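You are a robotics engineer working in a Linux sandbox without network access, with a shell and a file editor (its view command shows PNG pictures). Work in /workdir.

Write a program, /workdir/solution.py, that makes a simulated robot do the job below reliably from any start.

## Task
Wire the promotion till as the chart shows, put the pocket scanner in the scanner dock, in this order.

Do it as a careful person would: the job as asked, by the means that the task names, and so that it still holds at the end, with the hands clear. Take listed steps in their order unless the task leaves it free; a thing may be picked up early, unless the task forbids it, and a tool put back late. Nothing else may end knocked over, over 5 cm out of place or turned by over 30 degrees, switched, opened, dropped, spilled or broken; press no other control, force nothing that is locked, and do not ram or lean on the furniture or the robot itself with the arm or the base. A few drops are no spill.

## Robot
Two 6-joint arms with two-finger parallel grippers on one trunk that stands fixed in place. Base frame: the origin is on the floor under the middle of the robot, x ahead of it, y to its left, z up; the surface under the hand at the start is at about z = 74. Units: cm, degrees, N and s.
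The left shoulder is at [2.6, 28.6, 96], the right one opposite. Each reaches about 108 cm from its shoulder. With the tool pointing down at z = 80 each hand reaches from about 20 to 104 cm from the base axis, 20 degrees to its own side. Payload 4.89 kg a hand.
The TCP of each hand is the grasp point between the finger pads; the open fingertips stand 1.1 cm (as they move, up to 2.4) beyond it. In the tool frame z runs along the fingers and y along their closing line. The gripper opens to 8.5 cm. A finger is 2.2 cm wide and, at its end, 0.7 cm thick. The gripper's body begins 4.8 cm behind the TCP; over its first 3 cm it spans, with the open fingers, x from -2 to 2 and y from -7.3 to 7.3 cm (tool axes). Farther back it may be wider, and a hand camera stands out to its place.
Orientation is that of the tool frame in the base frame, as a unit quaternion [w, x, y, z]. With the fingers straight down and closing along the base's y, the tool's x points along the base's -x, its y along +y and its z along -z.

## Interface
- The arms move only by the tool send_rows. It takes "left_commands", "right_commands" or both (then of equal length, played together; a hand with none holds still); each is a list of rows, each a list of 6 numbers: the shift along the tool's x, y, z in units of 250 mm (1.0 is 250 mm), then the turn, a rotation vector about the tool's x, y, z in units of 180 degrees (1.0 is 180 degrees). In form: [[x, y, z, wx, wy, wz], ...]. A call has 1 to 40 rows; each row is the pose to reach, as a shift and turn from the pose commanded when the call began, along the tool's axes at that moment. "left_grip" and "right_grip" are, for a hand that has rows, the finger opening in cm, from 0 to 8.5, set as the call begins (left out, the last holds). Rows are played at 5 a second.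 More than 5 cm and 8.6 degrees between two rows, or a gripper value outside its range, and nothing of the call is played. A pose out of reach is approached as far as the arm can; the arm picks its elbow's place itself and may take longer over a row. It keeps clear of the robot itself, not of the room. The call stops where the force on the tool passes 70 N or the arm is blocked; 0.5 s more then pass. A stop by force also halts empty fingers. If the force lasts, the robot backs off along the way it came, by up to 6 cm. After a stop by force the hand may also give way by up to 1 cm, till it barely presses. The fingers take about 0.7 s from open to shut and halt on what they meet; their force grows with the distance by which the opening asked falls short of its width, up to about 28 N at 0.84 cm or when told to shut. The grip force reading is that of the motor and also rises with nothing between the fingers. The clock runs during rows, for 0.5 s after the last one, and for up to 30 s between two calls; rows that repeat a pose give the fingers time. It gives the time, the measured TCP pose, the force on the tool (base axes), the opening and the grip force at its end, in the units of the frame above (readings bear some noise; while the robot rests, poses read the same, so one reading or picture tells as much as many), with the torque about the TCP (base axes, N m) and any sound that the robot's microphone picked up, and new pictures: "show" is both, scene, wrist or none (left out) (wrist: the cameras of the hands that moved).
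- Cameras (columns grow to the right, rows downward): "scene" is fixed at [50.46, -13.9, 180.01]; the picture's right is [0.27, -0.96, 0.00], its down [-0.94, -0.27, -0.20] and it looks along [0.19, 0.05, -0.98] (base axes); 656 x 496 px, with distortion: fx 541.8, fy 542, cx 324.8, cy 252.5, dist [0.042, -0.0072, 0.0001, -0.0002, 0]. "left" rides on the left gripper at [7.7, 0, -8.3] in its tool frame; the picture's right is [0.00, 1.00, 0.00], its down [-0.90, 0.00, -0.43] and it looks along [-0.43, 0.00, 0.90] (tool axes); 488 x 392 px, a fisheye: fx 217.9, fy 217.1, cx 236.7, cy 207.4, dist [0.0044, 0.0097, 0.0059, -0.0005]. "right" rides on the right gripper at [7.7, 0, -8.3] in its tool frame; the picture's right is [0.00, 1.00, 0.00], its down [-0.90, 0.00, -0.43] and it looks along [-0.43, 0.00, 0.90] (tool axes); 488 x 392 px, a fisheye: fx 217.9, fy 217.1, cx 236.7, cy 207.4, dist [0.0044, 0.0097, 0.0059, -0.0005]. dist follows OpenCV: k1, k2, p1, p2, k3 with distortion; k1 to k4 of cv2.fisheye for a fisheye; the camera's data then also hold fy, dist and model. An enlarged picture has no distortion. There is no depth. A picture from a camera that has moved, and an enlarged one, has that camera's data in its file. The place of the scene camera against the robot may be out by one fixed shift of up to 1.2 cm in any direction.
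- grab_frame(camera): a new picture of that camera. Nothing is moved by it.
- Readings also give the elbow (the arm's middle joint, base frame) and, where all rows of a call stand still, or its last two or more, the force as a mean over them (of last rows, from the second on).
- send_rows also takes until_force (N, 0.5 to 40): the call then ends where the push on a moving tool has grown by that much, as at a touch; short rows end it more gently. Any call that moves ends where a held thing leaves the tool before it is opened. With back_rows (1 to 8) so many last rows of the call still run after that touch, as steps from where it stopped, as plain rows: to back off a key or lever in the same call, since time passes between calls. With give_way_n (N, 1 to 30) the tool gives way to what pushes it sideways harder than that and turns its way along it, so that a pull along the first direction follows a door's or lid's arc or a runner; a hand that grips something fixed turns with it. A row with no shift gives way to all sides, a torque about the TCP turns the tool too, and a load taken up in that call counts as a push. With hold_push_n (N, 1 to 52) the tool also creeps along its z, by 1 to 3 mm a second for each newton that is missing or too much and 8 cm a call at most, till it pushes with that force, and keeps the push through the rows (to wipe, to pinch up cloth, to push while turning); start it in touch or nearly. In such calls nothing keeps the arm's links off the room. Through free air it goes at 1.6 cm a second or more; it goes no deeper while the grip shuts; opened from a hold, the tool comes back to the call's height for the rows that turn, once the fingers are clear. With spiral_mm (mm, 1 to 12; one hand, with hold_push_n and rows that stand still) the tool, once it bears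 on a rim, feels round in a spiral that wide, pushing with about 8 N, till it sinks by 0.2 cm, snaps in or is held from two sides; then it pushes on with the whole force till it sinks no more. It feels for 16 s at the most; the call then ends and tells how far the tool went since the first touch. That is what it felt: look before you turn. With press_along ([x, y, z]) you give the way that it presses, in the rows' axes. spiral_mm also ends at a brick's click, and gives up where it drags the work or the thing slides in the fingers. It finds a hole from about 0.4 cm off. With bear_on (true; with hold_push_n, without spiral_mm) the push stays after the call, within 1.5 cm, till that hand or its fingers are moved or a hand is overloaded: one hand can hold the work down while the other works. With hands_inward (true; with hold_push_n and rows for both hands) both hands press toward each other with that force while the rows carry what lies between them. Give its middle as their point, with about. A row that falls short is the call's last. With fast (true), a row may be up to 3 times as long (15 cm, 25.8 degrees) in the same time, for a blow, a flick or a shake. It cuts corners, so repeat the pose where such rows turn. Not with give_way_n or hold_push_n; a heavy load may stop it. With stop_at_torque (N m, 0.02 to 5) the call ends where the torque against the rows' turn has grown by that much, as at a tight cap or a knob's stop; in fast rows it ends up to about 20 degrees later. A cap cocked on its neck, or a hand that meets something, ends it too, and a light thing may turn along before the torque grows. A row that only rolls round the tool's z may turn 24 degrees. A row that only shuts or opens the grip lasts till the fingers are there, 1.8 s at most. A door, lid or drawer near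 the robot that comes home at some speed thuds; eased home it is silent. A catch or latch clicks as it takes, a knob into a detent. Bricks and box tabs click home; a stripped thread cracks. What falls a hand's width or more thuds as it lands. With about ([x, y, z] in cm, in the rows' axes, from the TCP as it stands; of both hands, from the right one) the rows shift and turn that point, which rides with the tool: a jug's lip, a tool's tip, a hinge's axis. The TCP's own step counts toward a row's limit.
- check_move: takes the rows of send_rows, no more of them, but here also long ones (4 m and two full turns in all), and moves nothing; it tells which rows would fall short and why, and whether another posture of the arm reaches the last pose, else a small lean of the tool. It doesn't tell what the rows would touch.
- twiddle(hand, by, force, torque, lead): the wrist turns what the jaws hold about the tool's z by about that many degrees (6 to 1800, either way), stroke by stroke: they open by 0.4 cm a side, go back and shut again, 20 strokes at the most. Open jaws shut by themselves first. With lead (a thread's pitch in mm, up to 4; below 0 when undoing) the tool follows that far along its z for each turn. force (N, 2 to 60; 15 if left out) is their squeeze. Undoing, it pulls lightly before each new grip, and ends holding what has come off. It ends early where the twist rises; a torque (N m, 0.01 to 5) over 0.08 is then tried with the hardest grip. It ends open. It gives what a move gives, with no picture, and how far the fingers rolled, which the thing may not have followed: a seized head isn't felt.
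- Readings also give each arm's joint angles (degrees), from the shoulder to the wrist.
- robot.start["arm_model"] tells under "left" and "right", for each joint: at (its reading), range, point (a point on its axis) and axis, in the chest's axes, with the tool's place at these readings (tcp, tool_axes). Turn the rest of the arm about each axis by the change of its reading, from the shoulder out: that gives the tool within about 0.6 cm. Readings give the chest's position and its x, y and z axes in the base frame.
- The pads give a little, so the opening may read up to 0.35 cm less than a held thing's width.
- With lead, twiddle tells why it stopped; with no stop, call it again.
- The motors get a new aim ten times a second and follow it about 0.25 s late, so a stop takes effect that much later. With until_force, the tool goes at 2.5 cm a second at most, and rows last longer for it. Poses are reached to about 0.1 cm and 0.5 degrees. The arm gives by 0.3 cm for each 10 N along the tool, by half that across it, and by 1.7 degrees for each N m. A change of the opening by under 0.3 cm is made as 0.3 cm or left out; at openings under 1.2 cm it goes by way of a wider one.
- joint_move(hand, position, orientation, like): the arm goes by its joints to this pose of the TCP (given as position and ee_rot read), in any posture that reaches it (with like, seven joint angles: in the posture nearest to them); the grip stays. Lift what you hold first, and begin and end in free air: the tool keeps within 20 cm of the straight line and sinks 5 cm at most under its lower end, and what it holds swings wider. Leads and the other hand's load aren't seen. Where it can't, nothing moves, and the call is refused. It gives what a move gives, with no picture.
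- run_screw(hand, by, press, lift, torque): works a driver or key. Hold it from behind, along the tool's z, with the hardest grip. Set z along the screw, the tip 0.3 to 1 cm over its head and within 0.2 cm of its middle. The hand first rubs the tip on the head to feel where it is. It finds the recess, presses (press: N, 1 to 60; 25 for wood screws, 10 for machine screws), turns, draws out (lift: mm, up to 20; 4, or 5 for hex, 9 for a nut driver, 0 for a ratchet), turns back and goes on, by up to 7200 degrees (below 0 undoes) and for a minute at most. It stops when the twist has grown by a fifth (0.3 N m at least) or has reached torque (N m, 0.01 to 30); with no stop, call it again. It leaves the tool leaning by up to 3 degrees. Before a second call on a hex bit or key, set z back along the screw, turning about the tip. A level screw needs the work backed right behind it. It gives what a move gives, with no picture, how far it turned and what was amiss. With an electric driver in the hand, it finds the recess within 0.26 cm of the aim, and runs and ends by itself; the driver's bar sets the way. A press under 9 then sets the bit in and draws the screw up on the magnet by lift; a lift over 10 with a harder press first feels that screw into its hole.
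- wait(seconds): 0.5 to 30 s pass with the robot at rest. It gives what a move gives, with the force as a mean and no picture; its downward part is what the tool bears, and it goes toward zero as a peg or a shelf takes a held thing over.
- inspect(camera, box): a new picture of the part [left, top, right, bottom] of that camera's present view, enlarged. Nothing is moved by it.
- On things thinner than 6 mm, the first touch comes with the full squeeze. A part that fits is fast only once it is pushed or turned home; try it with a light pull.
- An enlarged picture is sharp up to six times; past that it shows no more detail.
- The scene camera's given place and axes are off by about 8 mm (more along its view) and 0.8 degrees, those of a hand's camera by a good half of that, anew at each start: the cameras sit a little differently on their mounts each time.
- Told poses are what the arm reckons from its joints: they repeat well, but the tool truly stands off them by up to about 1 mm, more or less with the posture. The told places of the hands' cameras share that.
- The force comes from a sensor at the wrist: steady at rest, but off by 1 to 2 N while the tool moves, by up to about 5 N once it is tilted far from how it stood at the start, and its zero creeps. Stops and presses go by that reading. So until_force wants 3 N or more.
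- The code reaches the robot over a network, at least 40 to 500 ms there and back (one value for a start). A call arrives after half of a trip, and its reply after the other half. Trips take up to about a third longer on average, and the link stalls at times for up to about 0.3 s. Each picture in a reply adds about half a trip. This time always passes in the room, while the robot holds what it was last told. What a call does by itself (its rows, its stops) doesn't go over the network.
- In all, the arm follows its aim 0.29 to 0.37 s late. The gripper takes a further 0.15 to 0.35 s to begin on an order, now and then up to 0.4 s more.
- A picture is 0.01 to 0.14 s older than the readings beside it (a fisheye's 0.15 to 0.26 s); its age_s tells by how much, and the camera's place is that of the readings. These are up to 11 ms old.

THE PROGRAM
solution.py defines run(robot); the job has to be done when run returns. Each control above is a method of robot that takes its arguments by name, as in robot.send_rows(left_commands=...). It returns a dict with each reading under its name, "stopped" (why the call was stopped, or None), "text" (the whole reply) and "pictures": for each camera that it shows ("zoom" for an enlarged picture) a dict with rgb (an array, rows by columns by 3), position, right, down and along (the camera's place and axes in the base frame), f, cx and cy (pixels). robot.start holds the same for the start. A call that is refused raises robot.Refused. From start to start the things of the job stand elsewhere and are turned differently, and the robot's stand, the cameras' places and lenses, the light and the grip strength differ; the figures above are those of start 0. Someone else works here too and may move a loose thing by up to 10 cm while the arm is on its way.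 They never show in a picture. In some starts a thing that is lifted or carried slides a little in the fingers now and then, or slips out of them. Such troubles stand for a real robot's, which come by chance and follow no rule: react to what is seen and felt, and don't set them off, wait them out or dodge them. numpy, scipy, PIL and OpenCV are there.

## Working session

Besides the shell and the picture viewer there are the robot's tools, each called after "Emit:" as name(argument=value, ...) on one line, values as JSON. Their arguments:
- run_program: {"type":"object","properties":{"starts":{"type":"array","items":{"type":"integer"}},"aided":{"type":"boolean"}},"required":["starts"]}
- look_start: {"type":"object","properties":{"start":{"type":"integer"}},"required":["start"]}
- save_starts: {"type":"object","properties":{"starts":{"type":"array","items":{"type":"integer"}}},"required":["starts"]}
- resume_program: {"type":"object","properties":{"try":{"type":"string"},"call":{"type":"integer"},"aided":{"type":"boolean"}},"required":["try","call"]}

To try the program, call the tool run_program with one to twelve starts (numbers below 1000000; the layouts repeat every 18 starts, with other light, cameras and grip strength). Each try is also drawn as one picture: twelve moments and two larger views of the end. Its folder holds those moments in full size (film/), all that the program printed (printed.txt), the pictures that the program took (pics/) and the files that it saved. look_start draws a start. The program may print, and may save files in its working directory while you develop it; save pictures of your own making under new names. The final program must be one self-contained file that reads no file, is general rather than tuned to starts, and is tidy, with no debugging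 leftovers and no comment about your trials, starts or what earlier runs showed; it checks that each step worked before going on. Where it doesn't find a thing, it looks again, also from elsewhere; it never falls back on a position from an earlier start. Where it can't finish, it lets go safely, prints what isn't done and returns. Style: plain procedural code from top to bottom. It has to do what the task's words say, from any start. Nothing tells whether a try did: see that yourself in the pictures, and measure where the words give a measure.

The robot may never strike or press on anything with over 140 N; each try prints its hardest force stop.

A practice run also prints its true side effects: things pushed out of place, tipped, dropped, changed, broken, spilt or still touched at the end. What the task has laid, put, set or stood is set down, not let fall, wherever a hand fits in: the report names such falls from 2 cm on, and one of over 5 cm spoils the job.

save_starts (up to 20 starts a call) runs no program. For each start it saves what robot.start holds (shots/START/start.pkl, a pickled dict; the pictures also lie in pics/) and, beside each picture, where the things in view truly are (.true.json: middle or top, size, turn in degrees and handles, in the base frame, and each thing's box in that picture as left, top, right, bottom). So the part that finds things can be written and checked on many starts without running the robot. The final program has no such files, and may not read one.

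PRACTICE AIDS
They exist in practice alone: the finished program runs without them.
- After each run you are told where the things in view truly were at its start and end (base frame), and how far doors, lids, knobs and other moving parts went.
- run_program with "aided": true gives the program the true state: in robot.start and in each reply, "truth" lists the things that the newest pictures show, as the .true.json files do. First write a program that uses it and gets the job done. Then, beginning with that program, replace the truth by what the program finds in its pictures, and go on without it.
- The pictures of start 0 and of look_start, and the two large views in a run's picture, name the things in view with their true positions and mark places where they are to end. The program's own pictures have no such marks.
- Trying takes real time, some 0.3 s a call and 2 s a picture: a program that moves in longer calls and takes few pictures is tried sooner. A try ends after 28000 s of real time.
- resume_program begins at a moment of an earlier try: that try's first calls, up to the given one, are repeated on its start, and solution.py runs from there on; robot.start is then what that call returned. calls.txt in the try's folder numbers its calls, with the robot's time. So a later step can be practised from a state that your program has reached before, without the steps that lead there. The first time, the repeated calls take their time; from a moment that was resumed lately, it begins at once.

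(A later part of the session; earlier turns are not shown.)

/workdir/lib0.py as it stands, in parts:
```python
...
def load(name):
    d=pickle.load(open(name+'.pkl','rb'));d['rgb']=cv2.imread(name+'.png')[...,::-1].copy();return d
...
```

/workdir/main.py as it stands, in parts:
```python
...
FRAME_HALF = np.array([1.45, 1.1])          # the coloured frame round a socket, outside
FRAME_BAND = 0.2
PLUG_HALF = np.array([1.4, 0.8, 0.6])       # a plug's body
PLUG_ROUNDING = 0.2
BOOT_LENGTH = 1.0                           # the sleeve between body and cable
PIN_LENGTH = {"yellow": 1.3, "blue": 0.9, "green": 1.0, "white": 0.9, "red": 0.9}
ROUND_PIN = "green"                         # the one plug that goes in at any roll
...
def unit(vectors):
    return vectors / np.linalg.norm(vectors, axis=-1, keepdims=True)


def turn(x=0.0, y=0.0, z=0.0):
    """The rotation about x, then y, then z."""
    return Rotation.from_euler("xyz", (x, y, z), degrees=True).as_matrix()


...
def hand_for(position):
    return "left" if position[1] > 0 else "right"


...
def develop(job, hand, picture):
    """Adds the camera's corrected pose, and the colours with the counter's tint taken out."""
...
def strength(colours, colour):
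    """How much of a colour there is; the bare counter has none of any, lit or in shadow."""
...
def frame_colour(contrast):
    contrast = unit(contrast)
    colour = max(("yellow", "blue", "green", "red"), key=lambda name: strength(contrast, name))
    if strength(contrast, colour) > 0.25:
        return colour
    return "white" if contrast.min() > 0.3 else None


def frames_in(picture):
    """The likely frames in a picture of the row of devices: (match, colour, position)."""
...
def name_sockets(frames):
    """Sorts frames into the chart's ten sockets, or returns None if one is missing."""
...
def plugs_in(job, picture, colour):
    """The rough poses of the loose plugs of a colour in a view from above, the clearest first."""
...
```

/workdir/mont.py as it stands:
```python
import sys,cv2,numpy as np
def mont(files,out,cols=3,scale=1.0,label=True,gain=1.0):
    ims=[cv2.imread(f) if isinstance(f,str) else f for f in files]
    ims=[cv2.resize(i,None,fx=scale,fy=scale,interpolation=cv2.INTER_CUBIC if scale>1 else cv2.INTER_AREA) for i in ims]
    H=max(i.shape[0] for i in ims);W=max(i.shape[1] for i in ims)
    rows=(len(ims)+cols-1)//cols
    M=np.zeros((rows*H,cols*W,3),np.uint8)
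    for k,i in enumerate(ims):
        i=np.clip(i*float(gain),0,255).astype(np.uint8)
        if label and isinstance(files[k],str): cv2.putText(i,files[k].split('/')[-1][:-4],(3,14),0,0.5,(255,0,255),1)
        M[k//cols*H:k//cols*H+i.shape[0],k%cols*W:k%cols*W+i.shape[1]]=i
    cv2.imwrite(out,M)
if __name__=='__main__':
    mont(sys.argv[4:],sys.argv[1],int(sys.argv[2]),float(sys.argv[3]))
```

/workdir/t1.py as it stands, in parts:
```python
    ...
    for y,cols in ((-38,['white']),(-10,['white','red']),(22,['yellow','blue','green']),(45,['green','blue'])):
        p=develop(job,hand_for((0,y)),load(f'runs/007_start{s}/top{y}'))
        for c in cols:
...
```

```bash
cd /workdir && sed -n 350,690p main.py
```

```text
    view = unit(-eye)
    right = unit(np.cross(view, (0.3, 0.9, 0.1)))
    rays = corners - eye
    flat = np.stack([rays @ right, rays @ np.cross(view, right)], axis=1) / (rays @ view)[:, None]
    ring = corners[cv2.convexHull(np.float32(1000 * flat), returnPoints=False).ravel()]
    ends = np.roll(ring, -1, axis=0)
    normals = unit(np.cross(ring - eye, ends - eye))
    normals *= np.sign(np.sum(normals * ring, axis=1, keepdims=True))
    points, outward = [], []
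    for start, end, normal, next_normal in zip(ring, ends, normals, np.roll(normals, -1, axis=0)):
        count = int(np.linalg.norm(end - start) / (half.max() / 14)) + 1
        points += [start + (end - start) * (k + 0.5) / count for k in range(count)] + [end, end]
        outward += [normal] * count + [unit(2 * normal + next_normal), unit(normal + 2 * next_normal)]
    outward = np.array(outward)
    points = np.array(points) + rounding * outward
    return points, outward, unit(np.cross(outward, points - eye))


def edges_of(colour, eye):
    """The scanner's silhouette, or a plug's without the stretch that its boot and cable cover."""
    if colour == "teal":
        return outline(SCANNER_HALF, SCANNER_ROUNDING, eye)
    edge = outline(PLUG_HALF, PLUG_ROUNDING, eye)
    boot = np.outer(np.linspace(-PLUG_HALF[0], -PLUG_HALF[0] - 1.6, 12), (1, 0, 0))
    apart = np.linalg.norm(np.cross(unit(edge[0] - eye)[:, None], boot - eye), axis=2).min(axis=1)
    return tuple(part[apart > 0.44] for part in edge)


def fit_thing(pictures, colour, expected, spread, starts, reaches):
    """Fits the silhouette of a plug or the scanner to the pictures.

    Each start is a change to the expected pose; the edges are sought within each of the
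    reaches in turn. Returns the best pose and the share of its outline that was confirmed.
    """
    images = [(strength(p["colours"], colour), likeness(p, colour)) for p in pictures]
    best_pose, best_share = expected, 0.0
    for start in starts:
        change = np.array(start, float)
        for reach in reaches:
            pose = nudged(expected, change)
            edges = [edges_of(colour, seen_from(pose, p["pose"])[0]) for p in pictures]
            traces = [trace(p, *image, pose, edge, reach) for p, image, edge in zip(pictures, images, edges)]
            pixel = max(1.0, 12 * reach)

            def errors(x):
                return np.concatenate([misfit(p, nudged(expected, x), t) for p, t in zip(pictures, traces)])
            change = solve(lambda x: errors(x) / pixel, change, np.array(spread, float))
        share = np.sum(np.exp(-(errors(change) / 2.5) ** 2)) / sum(len(edge[0]) for edge in edges)
        if share > best_share:
            best_pose, best_share = nudged(expected, change), share
    return best_pose, best_share


# ---------------------------------------------------------------- sockets

def frame_matches(picture, xs, ys, zs):
    """How well a socket's frame matches at each x, y and z, and its contrast in colour there."""
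    cell = ys[1] - ys[0]
    pad = np.ceil((FRAME_HALF + FRAME_BAND) / cell).astype(int)
    y, z = np.meshgrid(*[(np.arange(8 * k + 4) - 4 * k - 1.5) * cell / 4 for k in pad], indexing="ij")
    off_band = np.abs(np.maximum(np.abs(y) - FRAME_HALF[0], np.abs(z) - FRAME_HALF[1]) + FRAME_BAND / 2)
    band, window = (cv2.resize(np.float32(off_band < width), None, fx=0.25, fy=0.25, interpolation=cv2.INTER_AREA)
                    for width in (FRAME_BAND / 2, FRAME_BAND * 1.5))
    window /= window.sum()
    band -= np.sum(band * window)
    kernel = band * window / np.sqrt(np.sum(band ** 2 * window))
    y, z = np.meshgrid(ys[0] + cell * np.arange(-pad[0], len(ys) + pad[0]),
                       zs[0] + cell * np.arange(-pad[1], len(zs) + pad[1]), indexing="ij")
    matches, contrasts = [], []
    for x in xs:
        flat = sample(picture["colours"], project(picture, np.stack([np.full_like(y, x), y, z], axis=-1)))
        contrast, mean, square = (cv2.filter2D(image, -1, k)[pad[0]:-pad[0], pad[1]:-pad[1]]
                                  for image, k in ((flat, kernel), (flat, window), (flat ** 2, window)))
        variance = np.maximum(square - mean ** 2, 0).sum(axis=2)
        matches.append(np.linalg.norm(contrast, axis=2) / np.sqrt(variance + 0.03 ** 2))
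        contrasts.append(contrast)
    return np.array(matches), np.array(contrasts)


def frame_colour(contrast):
    contrast = unit(contrast)
    colour = max(("yellow", "blue", "green", "red"), key=lambda name: strength(contrast, name))
    if strength(contrast, colour) > 0.25:
        return colour
    return "white" if contrast.min() > 0.3 else None


def frames_in(picture):
    """The likely frames in a picture of the row of devices: (match, colour, position)."""
    xs = np.arange(70, 105, 0.35)
    ys = picture["pose"][0][1] + np.arange(-22, 22, 0.1)
    matches, contrasts = frame_matches(picture, xs, ys, [SOCKET_Z])
    found = []
    while matches.max() > 0.45:
        i, j, _ = np.unravel_index(matches.argmax(), matches.shape)
        found.append((matches[i, j, 0], frame_colour(contrasts[i, j, 0]), np.array([xs[i], ys[j], SOCKET_Z])))
        matches[np.ix_(np.abs(xs - xs[i]) < 3, np.abs(ys - ys[j]) < 3)] = 0
    return found


def name_sockets(frames):
    """Sorts frames into the chart's ten sockets, or returns None if one is missing."""
    frames = sorted((frame for frame in frames if frame[1]), key=lambda frame: -frame[0])
    row_x = np.median([position[0] for _, _, position in frames[:12]] or [0])
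    chosen = []
    for _, colour, position in frames:
        if abs(position[0] - row_x) < 2.5 and all(abs(position[1] - other[1]) > 2.8 for _, other in chosen):
            chosen.append((colour, position))
    pairs = [[position for name, position in chosen if name == colour][:2] for colour, _, _ in CHART]
    if min(map(len, pairs)) < 2:
        return None
    till_y = np.median([position[1] for pair in pairs for position in pair])
    sockets = []
    for (colour, label, device), pair in zip(CHART, pairs):
        on_till, on_device = sorted(pair, key=lambda position: abs(position[1] - till_y))
        for name, housing, position in ((f"the till's {label} socket", "till", on_till),
                                        (f"the {device}", device, on_device)):
            sockets.append({"colour": colour, "name": name, "device": housing,
                            "pose": (position, np.eye(3)), "wired": False})
    return sockets


def find_sockets(job):
    """Looks along the row of devices, and again from other places till all sockets are seen."""
    frames = []
    for x, aside in ((62, 0), (68, 8), (58, -8)):
        for y in np.array([-2, -20, -38, 12, 32, 52]) + aside:
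            hand = hand_for((x, y))
            if travel(job, hand, (np.array([x, y, TRAVEL_Z]), tool_axes(35)), opening=8.5):
                ahead = placed(tool_pose(job, hand), (CAMERA_PLACE + 30 * CAMERA_AXES[:, 2], np.eye(3)))[0]
                frames += frames_in(close_view(job, hand, ahead + 2 * UP, 14))
        job["sockets"] = name_sockets(frames) or []
        if job["sockets"]:
            return True
    return False


def frame_edges():
    """Points on the outer and inner edges of a frame's band, in the socket's own frame."""
    points, outward, along = [], [], []
    for axis, side, inset in itertools.product((0, 1), (-1, 1), (0, 1)):
        normal, tangent = side * np.eye(3)[1 + axis], np.eye(3)[2 - axis]
        for distance in np.linspace(-1, 1, 14) * (FRAME_HALF[1 - axis] - 0.35):
            points.append(normal * (FRAME_HALF[axis] - inset * FRAME_BAND) + tangent * distance)
            outward.append(normal * (1 - 2 * inset))
            along.append(tangent)
    return np.array(points), np.array(outward), np.array(along)


def fit_frame(picture, socket):
    """The socket's pose and its traced frame in a close picture, or None if it isn't clear."""
    x, y, z = socket["pose"][0]
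    xs, ys, zs = x + np.arange(-1.8, 1.9, 0.3), y + np.arange(-1.2, 1.2, 0.05), z + np.arange(-1.6, 1.6, 0.05)
    matches, contrasts = frame_matches(picture, xs, ys, zs)
    i, j, k = np.unravel_index(matches.argmax(), matches.shape)
    score = (picture["colours"] @ unit(contrasts[i, j, k])).astype(np.float32)
    expected, edge = (np.array([xs[i], ys[j], zs[k]]), np.eye(3)), frame_edges()
    change = np.zeros(6)
    for reach in (0.12, 0.08, 0.05):
        traced = trace(picture, score, None, nudged(expected, change), edge, reach)
        change = solve(lambda x: misfit(picture, nudged(expected, x), traced), change,
                       np.array([1, 1, 1, 0.1, 0.1, 2]))
    pose = nudged(expected, change)
    if np.sum(np.abs(misfit(picture, pose, traced)) < 1.5) < 0.55 * len(edge[0]):
        return None
    return pose, traced


def calibrate(job, hand, sockets):
    """Finds how the camera sits on the hand, from several views of one socket's frame."""
    for socket in sockets:
        views = []
        for distance, lean, yaw in ((24, 15, 0), (24, 15, 38), (32, 40, 20), (32, 40, -20), (24, 15, -38)):
            goal = aim(socket["pose"][0], distance, lean, yaw)
            if move(job, hand, goal) if views else travel(job, hand, goal, opening=8.5):
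                picture = close_view(job, hand, socket["pose"][0], 4.2)
                fitted = fit_frame(picture, socket)
                if fitted:
                    views.append((picture, fitted[1]))
        if len(views) < 4:
            continue

        def errors(x):
            pose = nudged(socket["pose"], x[6:])
            return np.concatenate([misfit({**p, "pose": nudged(p["pose"], x[:6])}, pose, t) for p, t in views])
        change = np.zeros(12)
        for pixel in (20, 4):
            change = solve(lambda x: errors(x) / pixel, change,
                           np.array([0.6, 0.6, 0.6, 0.8, 0.8, 0.8, 3, 3, 0.02, 0.02, 0.02, 3]))
        if np.median(np.abs(errors(change))) < 3:
            job["mounting"][hand] = change[:6]
            return True
    return False


def measure_socket(job, hand, socket):
    """Takes a close look at a socket, with the hand held as it will be for plugging."""
    for distance, lean, yaw in ((20, 20, 0), (22, 30, 20), (22, 30, -20)):
        if travel(job, hand, aim(socket["pose"][0], distance, lean, yaw), opening=6.0):
            fitted = fit_frame(close_view(job, hand, socket["pose"][0], 3.6), socket)
            if fitted:
                socket["pose"] = fitted[0][0], turn(z=angles(fitted[0][1])[2])
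                return True
    return False


def seat(socket, out=0.0):
    """The pose of a plug's body when it is that far from home."""
    return placed(socket["pose"], (np.array([-PLUG_HALF[0] - out, 0, 0]), np.eye(3)))


# ---------------------------------------------------------------- plugs

def plug_template(yaw, cell):
    """Weights that favour a body with a boot behind it and nothing of that colour round it."""
    offsets = cell * np.arange(-int(3.3 / cell), int(3.3 / cell) + 1)
    x, y, _ = np.moveaxis(grid(offsets, offsets, 0.0) @ turn(z=yaw), -1, 0)
    y = np.abs(y)
    body = (np.abs(x) < PLUG_HALF[0] - 0.1) & (y < PLUG_HALF[1] - 0.1)
    boot = (x < -PLUG_HALF[0] - 0.3) & (x > -3.0) & (y < 0.2)
    beside = (np.abs(x) < PLUG_HALF[0]) & (y > 1.15) & (y < 1.6)
    behind = (x < -PLUG_HALF[0] - 0.5) & (x > -2.8) & (y > 0.6) & (y < 1.3)
    return np.float32(0.75 * body / body.sum() + 0.25 * boot / boot.sum()
                      - 0.6 * beside / beside.sum() - 0.3 * behind / behind.sum())


def without(picture, like, boxes):
    """The likeness with the boxes blanked out."""
    like = like.copy()
    faces = np.array([p for p in itertools.product(np.linspace(-1, 1, 5), repeat=3) if np.abs(p).max() == 1])
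    for (centre, axes), half in boxes:
        pixels = project(picture, centre + (faces * (half + 0.15)) @ axes.T)
        cv2.fillConvexPoly(like, cv2.convexHull(np.int32(np.round(pixels))), 0)
    return like


def plugs_in(job, picture, colour):
    """The rough poses of the loose plugs of a colour in a view from above, the clearest first."""
    cell = 0.12
    xs = row_x(job) + np.arange(-27, 12, cell)
    ys = picture["pose"][0][1] + np.arange(-24, 24, cell)
    like = without(picture, likeness(picture, colour), obstacles(job))
    flat = sample(like, project(picture, grid(xs, ys, COUNTER_Z + 0.75)))
    yaws = np.arange(-180, 180, 7.5)
    matches = np.array([cv2.filter2D(flat, -1, plug_template(yaw, cell)) for yaw in yaws])
    plugs = []
    while matches.max() > 0.5 and len(plugs) < 2:
        k, i, j = np.unravel_index(matches.argmax(), matches.shape)
        plugs.append((np.array([xs[i], ys[j], COUNTER_Z + PLUG_HALF[2]]), turn(z=yaws[k])))
        matches[:, np.hypot(*np.meshgrid(xs - xs[i], ys - ys[j], indexing="ij")) < 2.5] = 0
    return plugs


def row_x(job):
    return np.median([socket["pose"][0][0] for socket in job["sockets"]])


def find_plug(job, hand, socket, other):
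    """Looks for the end of the lead that lies on this socket's side; None if it isn't seen."""
    y = socket["pose"][0][1]
    side = np.sign(y - other["pose"][0][1])
    for back, aside in ((4, 0), (10, -12 * side), (10, 12 * side), (18, 0)):
        if travel(job, hand, (np.array([row_x(job) - back, y + aside, 94.0]), tool_axes(10)), opening=8.5):
            plugs = plugs_in(job, wide_view(job, hand), socket["colour"])
            if other["wired"] and plugs:
                return plugs[0]
            if len(plugs) == 2 or plugs and side * (plugs[0][0][1] - (y + other["pose"][0][1]) / 2) > 0:
                return max(plugs, key=lambda plug: side * plug[0][1])
    return None


def fit_lying_plug(job, hand, colour, rough):
    """The plug's exact pose from a close picture, or None if it isn't there."""
    picture = close_view(job, hand, rough[0], 3.6)
    level = rough[0], turn(z=angles(rough[1])[2])
    spread = (1, 1, 0.15, 30, 3, 20)
    plug, share = fit_thing([picture], colour, level, spread,
                            [(0, 0, 0, angles(rough[1])[0], 0, 0)], (0.6, 0.3, 0.12, 0.06))
    if share < 0.8:
        starts = [(0, 0, 0.2, roll, 0, 0) for roll in (-60, -30, 30, 60, 90)]
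        starts += [(x, 0, 0, 0, 0, yaw) for x in (-0.6, 0.6) for yaw in (-15, 15)]
        other = fit_thing([picture], colour, level, spread, starts, (0.6, 0.3, 0.12, 0.06))
        if other[1] > share + 0.05:
            plug, share = other
    return plug if share > 0.5 else None


def plug_grasp(plug, lean, opening):
    """The tool pose that takes the plug square by its sides, as low as the counter allows."""
    roll, pitch, yaw = angles(plug[1])
    axes = turn((roll + 45) % 90 - 45, np.clip(pitch, -10, 10), yaw) @ tool_axes(lean)
    position = plug[0] - 0.3 * plug[1][:, 0] - axes[:, 2] * (FINGER_REACH - 0.25)
    tips = position + (CORNERS * (1.1, opening / 2 + 0.7, 0) + (0, 0, FINGER_REACH)) @ axes.T
    return position + axes[:, 2] * min(0, tips[:, 2].min() - COUNTER_Z - 0.12) / -axes[2, 2], axes


def choose_lean(job, hand, plug, opening):
    """The lean that keeps the gripper off the devices while it takes the plug, or None."""
    boxes = obstacles(job)
    rooms = {}
    for lean in (15, 25, 35):
        grasp = plug_grasp(plug, lean, opening)
        if reachable(job, hand, raised(grasp, 9)):
            rooms[lean] = min(clearance(boxes, raised(grasp, height), opening) for height in (0, 2, 4, 6, 9))
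            if rooms[lean] > 0.6:
                break
    lean = max(rooms, key=rooms.get, default=None)
    return lean if lean is not None and rooms[lean] > -0.3 else None


def pick_plug(job, hand, colour, plug):
    """Takes the plug from the counter. Returns its pose in the tool frame, or None."""
    opening = 2.7
    for height in (9.0, 3.0):
        lean = choose_lean(job, hand, plug, opening)
        if lean is None:
            return None
        hover = raised(plug_grasp(plug, lean, opening), height)
        if not (travel(job, hand, hover, opening) if height > 5 else move(job, hand, hover, 2.0)):
            return None
        plug = fit_lying_plug(job, hand, colour, plug)
        if plug is None:
            return None
    grasp = plug_grasp(plug, lean, opening)
    move(job, hand, raised(grasp, 1.6), 1.0)
    move(job, hand, grasp, 0.4, until_force=5)
    if tool_pose(job, hand)[0][2] > grasp[0][2] + 0.3 or not 1.0 < set_fingers(job, hand, 0) < 2.1:
        set_fingers(job, hand, opening)
        return None
    position, axes = seen_from(tool_pose(job, hand), plug)
    return position * (1, 0, 1), axes


def fit_held_plug(job, hand, colour, held):
    """Sees how the plug now sits in the fingers. Returns its pose in the tool frame, or None."""
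    tool = tool_pose(job, hand)
    heading = unit(held[1][:, 0] * (1, 0, 1))
    width = np.array([0.0, 1.0, 0.0])
    square = placed(tool, (held[0] * (1, 0, 1), np.array([heading, width, np.cross(heading, width)]).T))
    gap = finger_gap(job, hand)
    rolls = [0] if abs(gap - 1.6) < 0.08 else [90] if gap < 1.3 else [-60, -25, 25, 60]
```

```bash
cd /workdir && cat > t2.py <<'E'
from main import *
from lib0 import load
import time,sys
np.set_printoptions(precision=2,suppress=True,linewidth=200)
for s in map(int,sys.argv[1:]):
    job=dict(tint={},mounting=dict(left=np.zeros(6),right=np.zeros(6)),scanner=None)
    print('start',s)
    for y in (-38,-20,-2,12,32,52):
        fr=frames_in(develop(job,hand_for((0,y)),load(f'runs/007_start{s}/sv{y}z')))
        print(y,[(round(float(m),2),c,p[:2].round(1).tolist()) for m,c,p in fr])
E
python3 t2.py 1 4; python3 mont.py v/a.png 3 1 runs/007_start1/sv{-38,-20,-2,12,32,52}z.png
```

```text
start 1
-38 []
-20 [(0.77, 'red', [91.3, -4.5]), (0.6, 'white', [91.3, -19.6])]
-2 [(0.89, 'white', [91.3, 13.7]), (0.81, 'red', [91.3, 9.5]), (0.79, 'red', [91.3, -4.7]), (0.76, 'green', [91.3, 18.0]), (0.6, 'white', [91.3, -19.8])]
12 [(0.82, 'white', [90.3, 14.0]), (0.79, 'yellow', [90.3, 26.4]), (0.74, 'blue', [90.3, 22.2]), (0.6, 'red', [89.9, -3.8]), (0.58, 'green', [90.3, 18.1]), (0.53, 'red', [90.3, 9.8])]
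32 [(0.79, 'yellow', [90.3, 37.6]), (0.77, 'yellow', [90.3, 26.7]), (0.75, 'white', [89.9, 14.5]), (0.68, 'blue', [90.3, 48.4]), (0.65, 'red', [89.9, 10.4]), (0.62, 'blue', [89.9, 22.7]), (0.55, 'green', [89.9, 18.6])]
52 [(0.77, None, [90.3, 59.0]), (0.63, 'yellow', [90.3, 38.0]), (0.54, 'blue', [90.3, 48.7])]
start 4
-38 [(0.63, 'white', [80.1, -30.1])]
-20 [(0.84, 'red', [80.1, -15.0]), (0.54, 'white', [80.1, -29.8])]
-2 [(0.9, 'yellow', [80.1, 15.7]), (0.82, 'blue', [80.1, 11.6]), (0.75, 'red', [79.8, -14.6]), (0.62, 'white', [80.1, 3.3]), (0.62, 'red', [79.8, -0.9]), (0.51, 'green', [80.1, 7.4])]
12 [(0.88, 'white', [81.5, 4.0]), (0.88, 'blue', [81.5, 12.4]), (0.87, 'green', [81.5, 8.2]), (0.79, 'yellow', [81.9, 27.7]), (0.78, 'yellow', [81.5, 16.6]), (0.57, 'red', [81.5, -0.2])]
32 [(0.83, 'yellow', [81.2, 16.8]), (0.83, 'blue', [81.5, 38.6]), (0.8, 'yellow', [81.5, 27.7]), (0.66, None, [81.9, 49.2])]
52 [(0.9, None, [81.5, 49.1]), (0.7, 'blue', [81.2, 38.8])]
```

View /workdir/v/a.png

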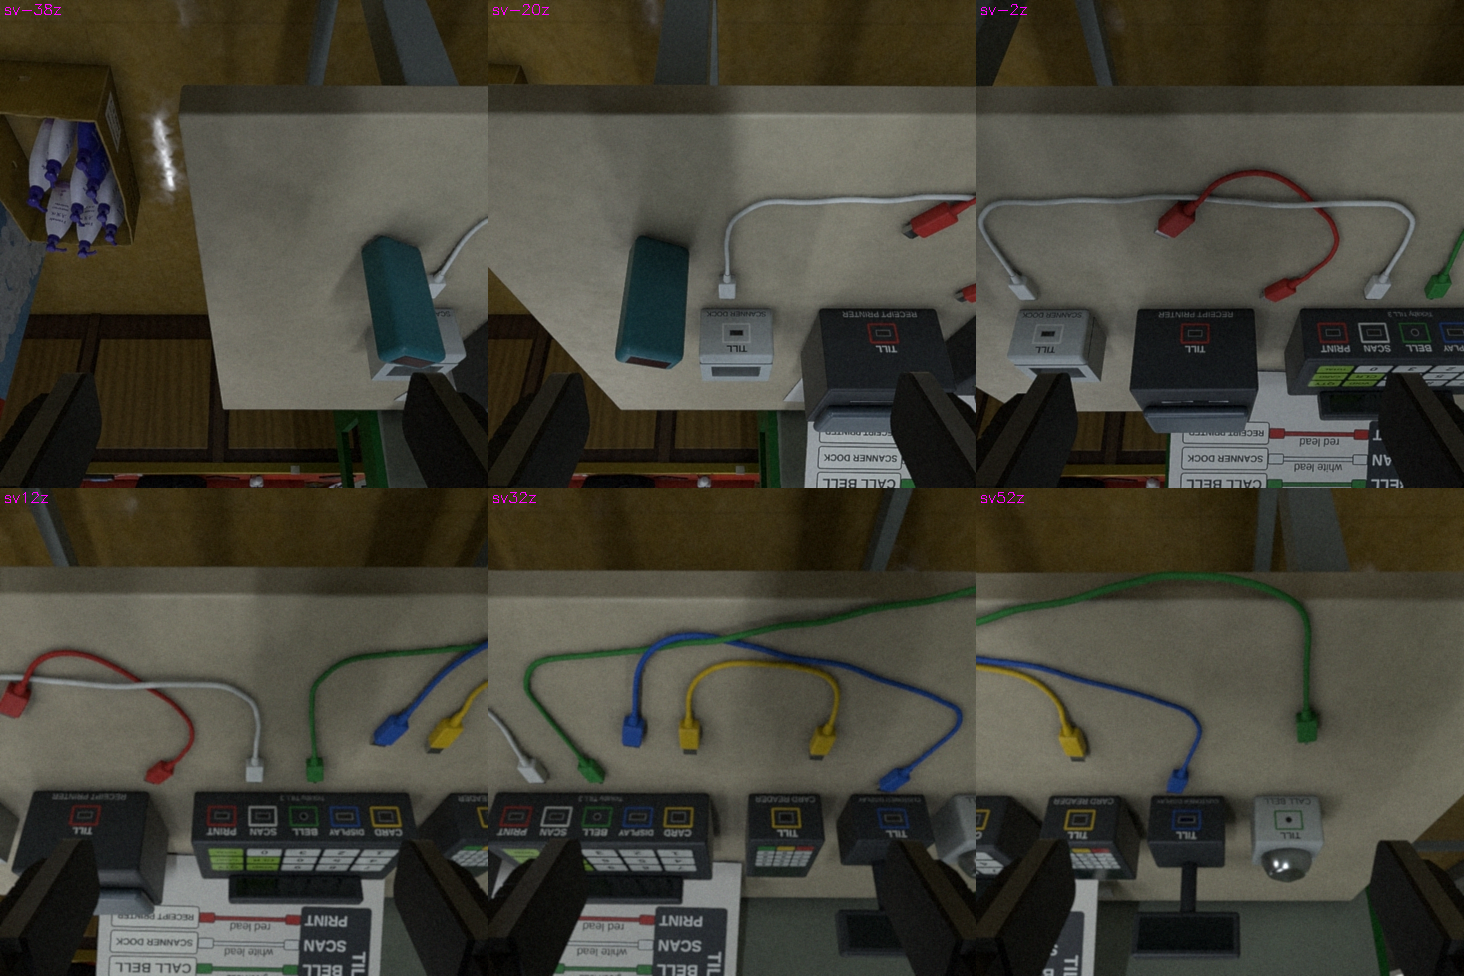

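```bash
cd /workdir && cat > t2.py <<'E'
import main
from main import *
from lib0 import load
import time,sys,pickle
np.set_printoptions(precision=2,suppress=True,linewidth=200)
main.frame_colour=lambda c:c
out={}
for s in (1,4,7,12,15,17):
    job=dict(tint={},mounting=dict(left=np.zeros(6),right=np.zeros(6)),scanner=None)
    out[s]=[]
    for y in (-2,-38,-20,12,32,52):
        out[s]+=frames_in(develop(job,hand_for((0,y)),load(f'runs/007_start{s}/sv{y}z')))
pickle.dump(out,open('v/frames.pkl','wb'))
G={1:18,4:8,7:7.95,12:13,15:12.8,17:12.2}
O={'y':8.4,'b':4.2,'g':0,'w':-4.2,'r':-8.4,'Y':19.5,'B':30.5,'G':41,'R':-22.5,'W':-37.5}
for k,o in O.items():
    print(k,[ (round(float(m),2),unit(c).round(2).tolist()) for s in out for m,c,p in out[s] if abs(p[1]-G[s]-o)<1.5][::2])
print('other',[(s,round(float(m),2),unit(c).round(2).tolist(),p.round(1)) for s in out for m,c,p in out[s] if min(abs(p[1]-G[s]-o) for o in O.values())>=1.5])
E
python3 t2.py | sed 's/0000000[0-9]*//g; s/9999999[0-9]*/9/g' | python3 -c "
import sys,re
for l in sys.stdin: print(re.sub(r'(\d\.\d\d)\d+',r'\1',l),end='')"
```

```text
y [(0.79, [0.73, 0.62, 0.27]), (0.9, [0.69, 0.64, 0.31]), (0.83, [0.70, 0.64, 0.28]), (0.78, [0.72, 0.63, 0.27]), (0.9, [0.72, 0.63, 0.28]), (0.83, [0.72, 0.63, 0.27]), (0.83, [0.68, 0.63, 0.34])]
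b [(0.74, [0.11, 0.33, 0.93]), (0.82, [0.1, 0.33, 0.93]), (0.71, [0.07, 0.31, 0.94]), (0.79, [0.1, 0.33, 0.93]), (0.78, [0.10, 0.31, 0.93]), (0.83, [0.12, 0.34, 0.93]), (0.8, [0.17, 0.37, 0.91])]
g [(0.76, [0.37, 0.82, 0.40]), (0.55, [0.27, 0.89, 0.34]), (0.87, [0.31, 0.85, 0.41]), (0.51, [0.30, 0.87, 0.36]), (0.53, [0.25, 0.91, 0.31]), (0.72, [0.31, 0.86, 0.38]), (0.52, [0.23, 0.91, 0.34]), (0.77, [0.36, 0.81, 0.44])]
w [(0.89, [0.54, 0.56, 0.62]), (0.75, [0.54, 0.55, 0.63]), (0.88, [0.50, 0.56, 0.64]), (0.78, [0.55, 0.56, 0.62]), (0.64, [0.52, 0.56, 0.63]), (0.71, [0.52, 0.55, 0.63]), (0.89, [0.51, 0.56, 0.63])]
r [(0.81, [0.94, 0.23, 0.18]), (0.65, [0.99, 0.14, 0.1]), (0.57, [0.98, 0.15, 0.10]), (0.84, [0.97, 0.20, 0.15]), (0.66, [0.98, 0.15, 0.11]), (0.63, [0.99, 0.12, 0.1]), (0.71, [0.93, 0.25, 0.25])]
Y [(0.79, [0.73, 0.63, 0.25]), (0.79, [0.70, 0.64, 0.28]), (0.94, [0.70, 0.63, 0.28]), (0.78, [0.73, 0.63, 0.23]), (0.7, [0.73, 0.63, 0.23]), (0.91, [0.68, 0.63, 0.37]), (0.9, [0.67, 0.63, 0.37])]
B [(0.68, [0.10, 0.31, 0.93]), (0.83, [0.11, 0.34, 0.93]), (0.79, [0.15, 0.36, 0.92]), (0.84, [0.11, 0.33, 0.93]), (0.77, [0.11, 0.33, 0.93]), (0.77, [0.17, 0.37, 0.91])]
G [(0.77, [-0.57, -0.41, -0.69]), (0.9, [-0.56, -0.41, -0.72]), (0.59, [-0.58, -0.38, -0.69]), (0.81, [-0.56, -0.43, -0.69]), (0.79, [-0.56, -0.43, -0.69])]
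R [(0.8, [0.94, 0.25, 0.20]), (0.6, [0.99, 0.12, 0.09]), (0.84, [0.95, 0.20, 0.2]), (0.72, [0.98, 0.15, 0.11]), (0.76, [0.98, 0.15, 0.11]), (0.74, [0.98, 0.15, 0.12]), (0.61, [0.98, 0.15, 0.12])]
W [(0.6, [0.56, 0.56, 0.60]), (0.63, [0.54, 0.55, 0.63]), (0.46, [0.56, 0.55, 0.60]), (0.73, [0.56, 0.55, 0.62]), (0.54, [0.55, 0.55, 0.62]), (0.62, [0.54, 0.56, 0.62])]
other [(12, 0.46, [0.52, 0.55, 0.64], array([100.1, -14.2,  77. ]))]
```

```bash
cd /workdir && python3 - <<'E'
s=open('main.py').read()
old=s[s.index('def frame_colour'):s.index('def frames_in')]
new='''def frame_colour(contrast):
    """The colour of a frame that differs from its housing by this red, green and blue, or None."""
    contrast = unit(contrast)
    colour = max(("yellow", "blue", "green", "red"), key=lambda name: strength(contrast, name))
    if strength(contrast, colour) > (0.17 if contrast.sum() > 0 else 0.06):
        return colour
    return "white" if contrast.min() > 0.3 else None


'''
s=s.replace(old,new).replace("while matches.max() > 0.45:","while matches.max() > 0.4:")
open('main.py','w').write(s)
E
python3 t1.py
```

```text
1 10.2 [('y', [90.3, 26.4]), ('y', [90.3, 37.6]), ('b', [90.3, 22.2]), ('b', [90.3, 48.4]), ('g', [91.3, 18.0]), ('g', [90.3, 59.0]), ('w', [91.3, 13.7]), ('w', [91.3, -19.8]), ('r', [91.3, 9.5]), ('r', [91.3, -4.7])]
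   in  [(0.53, 'r'), (0.54, 'b'), (0.55, 'g'), (0.58, 'g'), (0.6, 'w'), (0.6, 'w')]  out []
      -38 white 1 ['[  8.6 -30.7] -180', '[  8.8 -33.7] -30']
      -10 white 1 ['[ 0.2 -0.1] 0', '[11.5 -7.6] -30']
      -10 red 2 ['[ 0.2 -0.2] 4', '[ 0.2 -0.1] 2']
      22 yellow 2 ['[-0.3  0. ] 4', '[-0.4  0.1] 3']
      22 blue 1 ['[-0.1 -0. ] -1']
      22 green 1 ['[-0.3  0.3] -2']
      45 green 1 ['[-0.2 -0. ] 5', '[-12.9  -8. ] 80']
      45 blue 2 ['[-0.1  0. ] 4', '[-0.1  0.4] -1']
4 10.2 NoneTraceback (most recent call last):
  File "/workdir/t1.py", line 12, in <module>
    X=row_x(job)
  File "/workdir/main.py", line 605, in row_x
    return np.median([socket["pose"][0][0] for socket in job["sockets"]])
                                                         ~~~^^^^^^^^^^^
TypeError: 'NoneType' object is not iterable
```

```bash
cd /workdir && cat > t2.py <<'E'
from main import *
from lib0 import load
import time,sys
np.set_printoptions(precision=2,suppress=True,linewidth=200)
for s in map(int,sys.argv[1:]):
    job=dict(tint={},mounting=dict(left=np.zeros(6),right=np.zeros(6)),scanner=None)
    print('start',s)
    for y in (-2,-20,-38,12,32,52):
        fr=frames_in(develop(job,hand_for((0,y)),load(f'runs/007_start{s}/sv{y}z')))
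        print(y,[(round(float(m),2),c,p[:2].round(1).tolist()) for m,c,p in fr])
    print(job['tint'])
E
python3 t2.py 4; python3 mont.py v/a.png 3 1 runs/007_start4/sv{-38,-20,-2,12,32,52}z.png
```

```text
start 4
-2 [(0.9, 'yellow', [80.1, 15.7]), (0.82, 'blue', [80.1, 11.6]), (0.75, 'red', [79.8, -14.6]), (0.62, 'white', [80.1, 3.3]), (0.61, 'red', [79.8, -0.9]), (0.5, 'green', [80.1, 7.4]), (0.44, 'white', [90.3, -0.8]), (0.42, 'white', [90.3, 9.1])]
-20 [(0.84, 'red', [80.1, -15.0]), (0.54, 'white', [80.1, -29.8]), (0.41, 'white', [97.6, -16.2])]
-38 [(0.63, 'white', [80.1, -30.1])]
12 [(0.88, 'white', [81.5, 4.0]), (0.88, 'blue', [81.5, 12.4]), (0.87, 'green', [81.5, 8.2]), (0.79, 'yellow', [81.9, 27.7]), (0.78, 'yellow', [81.5, 16.6]), (0.57, 'red', [81.5, -0.2]), (0.44, 'white', [92.4, 11.5])]
32 [(0.83, 'yellow', [81.2, 16.8]), (0.83, 'blue', [81.5, 38.6]), (0.8, 'yellow', [81.5, 27.7]), (0.66, 'yellow', [81.9, 49.2])]
52 [(0.9, 'yellow', [81.5, 49.1]), (0.7, 'blue', [81.2, 38.8])]
{'right': array([1.17, 1.04, 0.8 ], dtype=float32), 'left': array([1.14, 1.03, 0.83], dtype=float32)}
```

View /workdir/v/a.png

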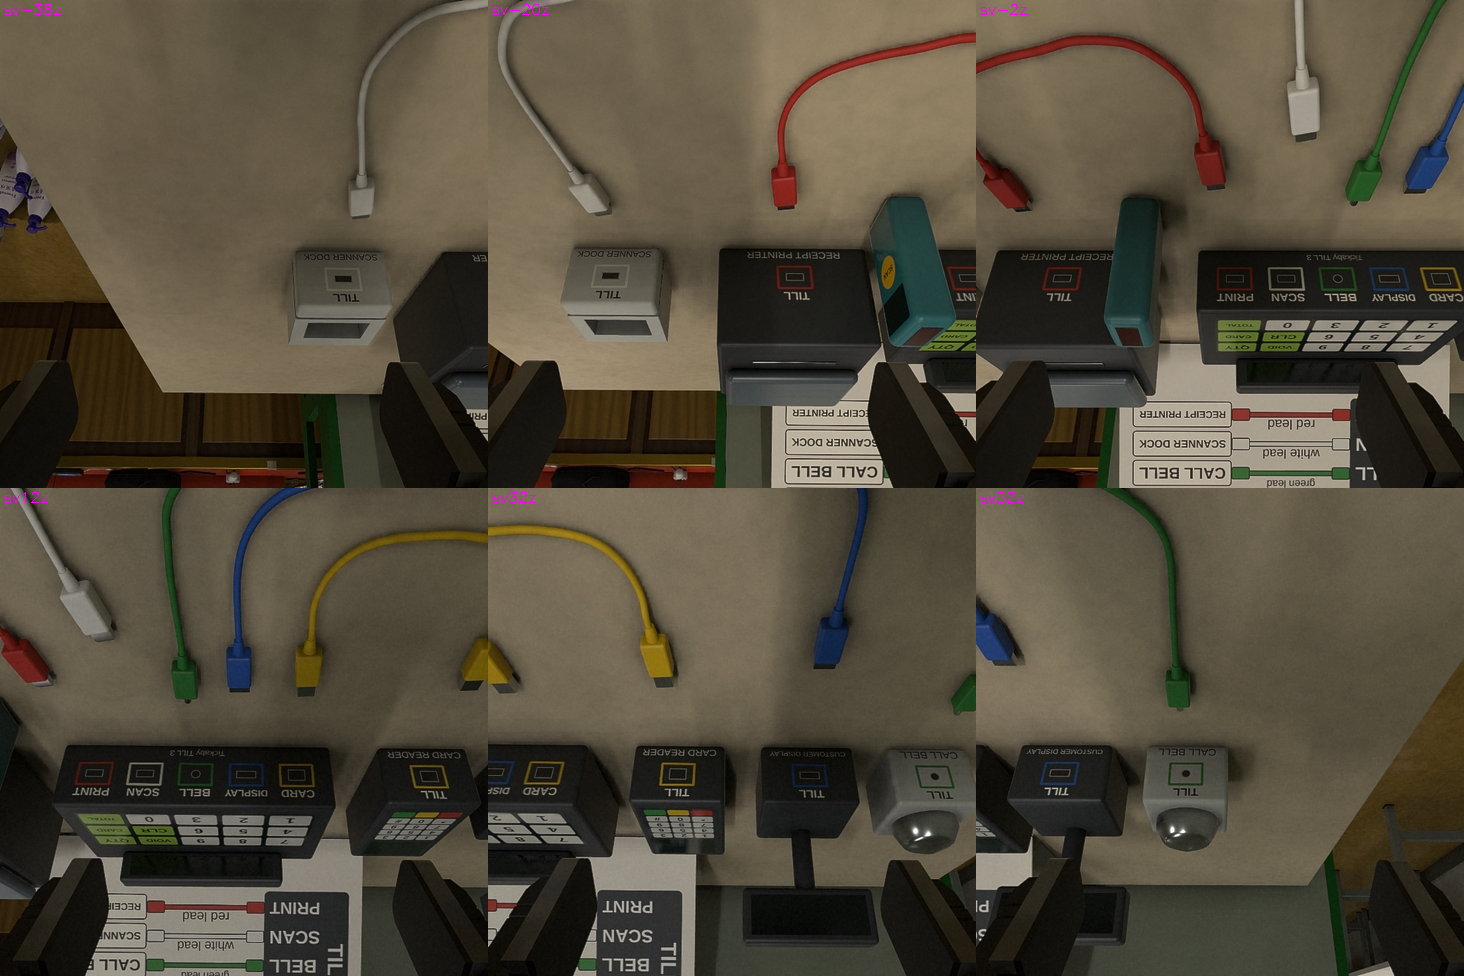

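```bash
cd /workdir && python3 - <<'E'
s=open('main.py').read()
old=s[s.index('def frame_colour'):s.index('def frames_in')]
new='''def frame_colour(contrast):
    """The colour of a frame that differs from its housing by this red, green and blue, or None."""
    apart, colour = min((np.linalg.norm(unit(contrast) - usual), name) for name, usual in FRAME_CONTRASTS)
    return colour if apart < 0.25 else None


'''
s=s.replace(old,new)
s=s.replace('''FRAME_BAND = 0.2
''','''FRAME_BAND = 0.2
# How a frame differs from its housing in red, green and blue; the last is green on a light one.
FRAME_CONTRASTS = (("yellow", (0.70, 0.63, 0.30)), ("blue", (0.11, 0.33, 0.93)), ("white", (0.54, 0.56, 0.62)),
                   ("red", (0.97, 0.18, 0.14)), ("green", (0.30, 0.87, 0.37)), ("green", (-0.57, -0.41, -0.70)))
''')
open('main.py','w').write(s)
E
python3 t1.py
```

```text
1 9.6 [('y', [90.3, 26.4]), ('y', [90.3, 37.6]), ('b', [90.3, 22.2]), ('b', [90.3, 48.4]), ('g', [91.3, 18.0]), ('g', [90.3, 59.0]), ('w', [91.3, 13.7]), ('w', [91.3, -19.8]), ('r', [91.3, 9.5]), ('r', [91.3, -4.7])]
   in  [(0.53, 'r'), (0.54, 'b'), (0.55, 'g'), (0.58, 'g'), (0.6, 'w'), (0.6, 'w')]  out []
      -38 white 1 ['[  8.6 -30.7] -180', '[  8.8 -33.7] -30']
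      -10 white 1 ['[ 0.2 -0.1] 0', '[11.5 -7.6] -30']
      -10 red 2 ['[ 0.2 -0.2] 4', '[ 0.2 -0.1] 2']
      22 yellow 2 ['[-0.3  0. ] 4', '[-0.4  0.1] 3']
      22 blue 1 ['[-0.1 -0. ] -1']
      22 green 1 ['[-0.3  0.3] -2']
      45 green 1 ['[-0.2 -0. ] 5', '[-12.9  -8. ] 80']
      45 blue 2 ['[-0.1  0. ] 4', '[-0.1  0.4] -1']
4 9.5 [('y', [80.1, 15.7]), ('y', [81.5, 27.7]), ('b', [81.5, 12.4]), ('b', [81.5, 38.6]), ('g', [81.5, 8.2]), ('g', [81.5, 49.1]), ('w', [81.5, 4.0]), ('w', [80.1, -30.1]), ('r', [79.8, -0.9]), ('r', [80.1, -15.0])]
   in  [(0.5, 'g'), (0.54, 'w'), (0.57, 'r'), (0.61, 'r'), (0.62, 'w'), (0.63, 'w')]  out [(0.44, 'white', 9), (0.44, 'white', 11), (0.42, 'white', 9), (0.41, 'white', 16)]
      -38 white 1 ['[-0.3 -0.2] 2', '[ 15.8 -24.7] 160']
      -10 white 2 ['[-0.4 -0.2] 2', '[-0.4 -0.5] -6']
      -10 red 2 ['[-0.5 -0.5] -2', '[-0.6 -0.3] -2']
      22 yellow 2 ['[0.4 0. ] -4', '[0.2 0.3] -4']
      22 blue 2 ['[ 0.7 -0. ] -1', '[0.5 0.5] -1']
      22 green 1 ['[0.5 0.6] 1']
      45 green 1 ['[0.5 0.3] 1', '[-2.   0.4] 1']
      45 blue 1 ['[0.5 0.5] -1']
7 9.6 [('y', [80.1, 16.5]), ('y', [80.5, 27.4]), ('b', [81.2, 12.2]), ('b', [80.1, 38.5]), ('g', [80.1, 8.0]), ('g', [80.5, 48.9]), ('w', [80.1, 3.8]), ('w', [80.8, -29.8]), ('r', [80.1, -0.4]), ('r', [80.8, -14.7])]
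   in  [(0.46, 'w'), (0.46, 'w'), (0.48, 'g'), (0.51, 'g'), (0.58, 'y'), (0.59, 'r')]  out [(0.42, 'white', 13), (0.42, 'yellow', 13), (0.41, 'white', 13)]
      -38 white 1 ['[-0.1  0. ] 0', '[-23.1  -8.8] 0']
      -10 white 2 ['[-0.3 -0.8] -8', '[-0.6 -0.1] 0']
      -10 red 2 ['[-0.2 -0.2] 0', '[-0.4 -0.5] 0']
      22 yellow 2 ['[-0.6  0.1] 3', '[-0.7  0.1] 3']
      22 blue 2 ['[-0.2  0.1] 0', '[-0.5 -0.1] 0']
      22 green 1 ['[-0.6 -0.1] -4', '[-11.2  10.6] -86']
      45 green 1 ['[-0.5  0.1] 4', '[-17.3 -16.1] -79']
      45 blue 1 ['[-0.6 -0.1] 0']
12 9.9 [('y', [80.1, 21.0]), ('y', [80.1, 32.3]), ('b', [79.8, 17.4]), ('b', [80.1, 43.1]), ('g', [81.5, 13.2]), ('g', [80.1, 53.8]), ('w', [81.5, 9.0]), ('w', [81.5, -24.3]), ('r', [81.5, 4.8]), ('r', [81.5, -9.2])]
   in  [(0.49, 'w'), (0.53, 'g'), (0.57, 'g'), (0.58, 'b'), (0.64, 'w'), (0.66, 'r')]  out [(0.46, 'white', 19), (0.45, 'white', 9), (0.42, 'white', 19)]
      -38 white 1 ['[0.4 0. ] 3', '[-18.3 -13.5] -12']
      -10 white 2 ['[0.6 0.4] -4', '[ 0.4 -0.2] 3']
      -10 red 2 ['[0.6 0. ] -3', '[0.5 0.3] -3']
      22 yellow 2 ['[-0.5 -0.2] -2', '[-0.6 -0.3] -2']
      22 blue 1 ['[-0.3 -0.3] -4', '[-0.3 -0.2] -4']
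      22 green 1 ['[-0.5 -0.1] 4', '[-10.3   2.3] 11']
      45 green 1 ['[-0.4 -0. ] 4', '[-9.5 17.3] 101']
      45 blue 1 ['[-0.4 -0.1] 3']
15 9.8 [('y', [85.7, 21.0]), ('y', [86.1, 31.9]), ('b', [86.1, 16.7]), ('b', [86.1, 43.0]), ('g', [85.7, 12.6]), ('g', [85.7, 53.6]), ('w', [85.7, 8.7]), ('w', [86.1, -24.5]), ('r', [86.1, 4.1]), ('r', [86.1, -9.7])]
   in  [(0.47, 'w'), (0.54, 'w'), (0.58, 'r'), (0.63, 'r'), (0.68, 'y'), (0.7, 'y')]  out []
      -38 white 1 ['[ 0.  -0.2] -1', '[  0.  -22.3] -54']
      -10 white 1 ['[ 0.1 -0.1] -1', '[-2.3 -0.8] 6']
      -10 red 2 ['[ 0.  -0.2] -0', '[-0.2 -0.2] -0']
      22 yellow 2 ['[-0.4 -0.4] 0', '[-0.3 -0.5] -4']
      22 blue 2 ['[-0.1 -0.5] 0', '[-0.1 -0.5] 0']
      22 green 1 ['[-0.  -0.5] 2', '[-13.6 -19.2] 78']
      45 green 1 ['[-0.1 -0.2] 3', '[-18.8  15.6] -96']
      45 blue 1 ['[ 0.3 -0.6] 0', '[-2.1  0.1] 180']
17 9.8 [('y', [90.6, 21.0]), ('y', [90.3, 32.1]), ('b', [90.6, 16.8]), ('b', [90.6, 43.1]), ('g', [90.6, 12.5]), ('g', [90.3, 53.6]), ('w', [90.6, 8.2]), ('w', [90.6, -24.2]), ('r', [90.6, 4.0]), ('r', [90.3, -9.4])]
   in  [(0.48, 'w'), (0.52, 'g'), (0.6, 'r'), (0.61, 'r'), (0.62, 'w'), (0.63, 'r')]  out []
      -38 white 1 ['[-0.4  0.2] -2', '[ -0.1 -23.7] -54']
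      -10 white 1 ['[-0.6  0.1] -2', '[6.  0.4] -32']
      -10 red 2 ['[-0.   0.2] 1', '[-0.1  0.2] 1']
      22 yellow 2 ['[-0.5 -0.3] -0', '[-0.5 -0.5] 2']
      22 blue 1 ['[-0.  -0.7] -1', '[-0.1 -0.3] -5']
      22 green 1 ['[-0.3 -0.7] 4', '[-13.5   5.3] -94']
      45 green 1 ['[-0.1 -0.4] 4', '[-12.2  13.2] 101']
      45 blue 1 ['[ 0.  -0.5] 2', '[-2.5 -0.9] -5']
```

```bash
cd /workdir && cat > t3.py <<'E'
import main
from main import *
from lib0 import load
from mont import mont
import time,pickle,inspect,os
np.set_printoptions(precision=2,suppress=True,linewidth=200)
src=inspect.getsource(plugs_in).replace("turn(z=yaws[k])))","turn(z=yaws[k]),matches.max()))").replace("len(plugs) < 2","len(plugs) < 4").replace("return plugs","return plugs,flat")
exec(src)
J={}
if os.path.exists('v/jobs.pkl'): J=pickle.load(open('v/jobs.pkl','rb'))
ims=[]
for s in (1,4,7,12,15,17):
    if s not in J:
        job=dict(tint={},mounting=dict(left=np.zeros(6),right=np.zeros(6)),scanner=None)
        fr=[]
        for y in (-2,-20,-38,12,32,52):
            fr+=frames_in(develop(job,hand_for((0,y)),load(f'runs/007_start{s}/sv{y}z')))
        job['sockets']=name_sockets(fr); J[s]=job
    job=J[s]
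    for y,cols in ((-38,['white']),(-10,['white','red']),(22,['yellow','blue','green']),(45,['green','blue'])):
        p=develop(job,hand_for((0,y)),load(f'runs/007_start{s}/top{y}'))
        for c in cols:
            T=[t for t in p['state']['truth'] if t['name']==c+' plug']
            out=[];bad=[]
            P,flat=plugs_in(job,p,c)
            if c=='white': ims.append(cv2.cvtColor(np.uint8(flat[::-1,::-1]*255),cv2.COLOR_GRAY2BGR))
            for q in P:
                t=min(T,key=lambda t:np.linalg.norm(q[0]-t['centre']))
                (out if np.linalg.norm(q[0]-t['centre'])<1.3 else bad).append(round(float(q[2]),2))
            print(s,y,c,sum(abs(t['centre'][1]-y)<22 for t in T),out,'bad',bad)
pickle.dump(J,open('v/jobs.pkl','wb'))
mont(ims,'v/a.png',4,1)
E
python3 t3.py
```

```text
1 -38 white 1 [] bad [0.92, 0.92, 0.83, 0.83]
1 -10 white 1 [0.98, 0.77] bad [0.97, 0.83]
1 -10 red 2 [0.92, 0.92] bad [0.75, 0.6]
1 22 yellow 2 [0.94, 0.93] bad [0.55, 0.55]
1 22 blue 1 [0.96] bad []
1 22 green 1 [0.91] bad []
1 45 green 1 [0.91] bad [0.6, 0.58, 0.54]
1 45 blue 2 [0.93, 0.91] bad []
4 -38 white 1 [0.99] bad [0.83, 0.83, 0.74]
4 -10 white 2 [0.99, 0.98] bad [0.68, 0.67]
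4 -10 red 2 [0.96, 0.91] bad [0.86, 0.55]
4 22 yellow 2 [0.97, 0.94] bad [0.91, 0.88]
4 22 blue 2 [0.98, 0.97] bad [0.53]
4 22 green 1 [0.96] bad []
4 45 green 1 [1.0] bad [0.59]
4 45 blue 1 [0.95] bad []
7 -38 white 1 [0.97] bad [0.96, 0.85, 0.8]
7 -10 white 2 [0.97, 0.9] bad [0.73, 0.73]
7 -10 red 2 [0.92, 0.91] bad []
7 22 yellow 2 [0.99, 0.95] bad [0.67, 0.63]
7 22 blue 2 [0.98, 0.95] bad [0.56]
7 22 green 1 [0.96] bad [0.57, 0.57, 0.57]
7 45 green 1 [0.98] bad [0.66, 0.62, 0.57]
7 45 blue 1 [0.96] bad []
12 -38 white 1 [0.94] bad [0.93, 0.89, 0.87]
12 -10 white 2 [0.99, 0.91] bad [0.74, 0.67]
12 -10 red 2 [0.92, 0.89] bad []
12 22 yellow 2 [0.97, 0.96] bad [0.81, 0.8]
12 22 blue 1 [0.94, 0.65] bad []
12 22 green 1 [0.95] bad [0.51]
12 45 green 1 [0.98] bad [0.6, 0.58, 0.55]
12 45 blue 1 [0.93] bad []
15 -38 white 1 [0.99] bad [0.93, 0.86, 0.75]
15 -10 white 1 [0.99, 0.63] bad [0.67, 0.63]
15 -10 red 2 [0.93, 0.9] bad []
15 22 yellow 2 [0.99, 0.94] bad [0.58, 0.57]
15 22 blue 2 [0.94, 0.92] bad []
15 22 green 1 [0.94] bad [0.52]
15 45 green 1 [0.98] bad [0.59, 0.59, 0.56]
15 45 blue 1 [0.96] bad [0.51]
17 -38 white 1 [0.98] bad [0.95, 0.92, 0.91]
17 -10 white 1 [0.98] bad [0.72, 0.69, 0.67]
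17 -10 red 2 [0.92, 0.89] bad []
17 22 yellow 2 [0.99, 0.98] bad [0.74, 0.7]
17 22 blue 1 [0.99, 0.67] bad [0.58]
17 22 green 1 [0.88] bad [0.73, 0.59, 0.58]
17 45 green 1 [0.98] bad [0.61, 0.6, 0.59]
17 45 blue 1 [0.97] bad [0.58]
```

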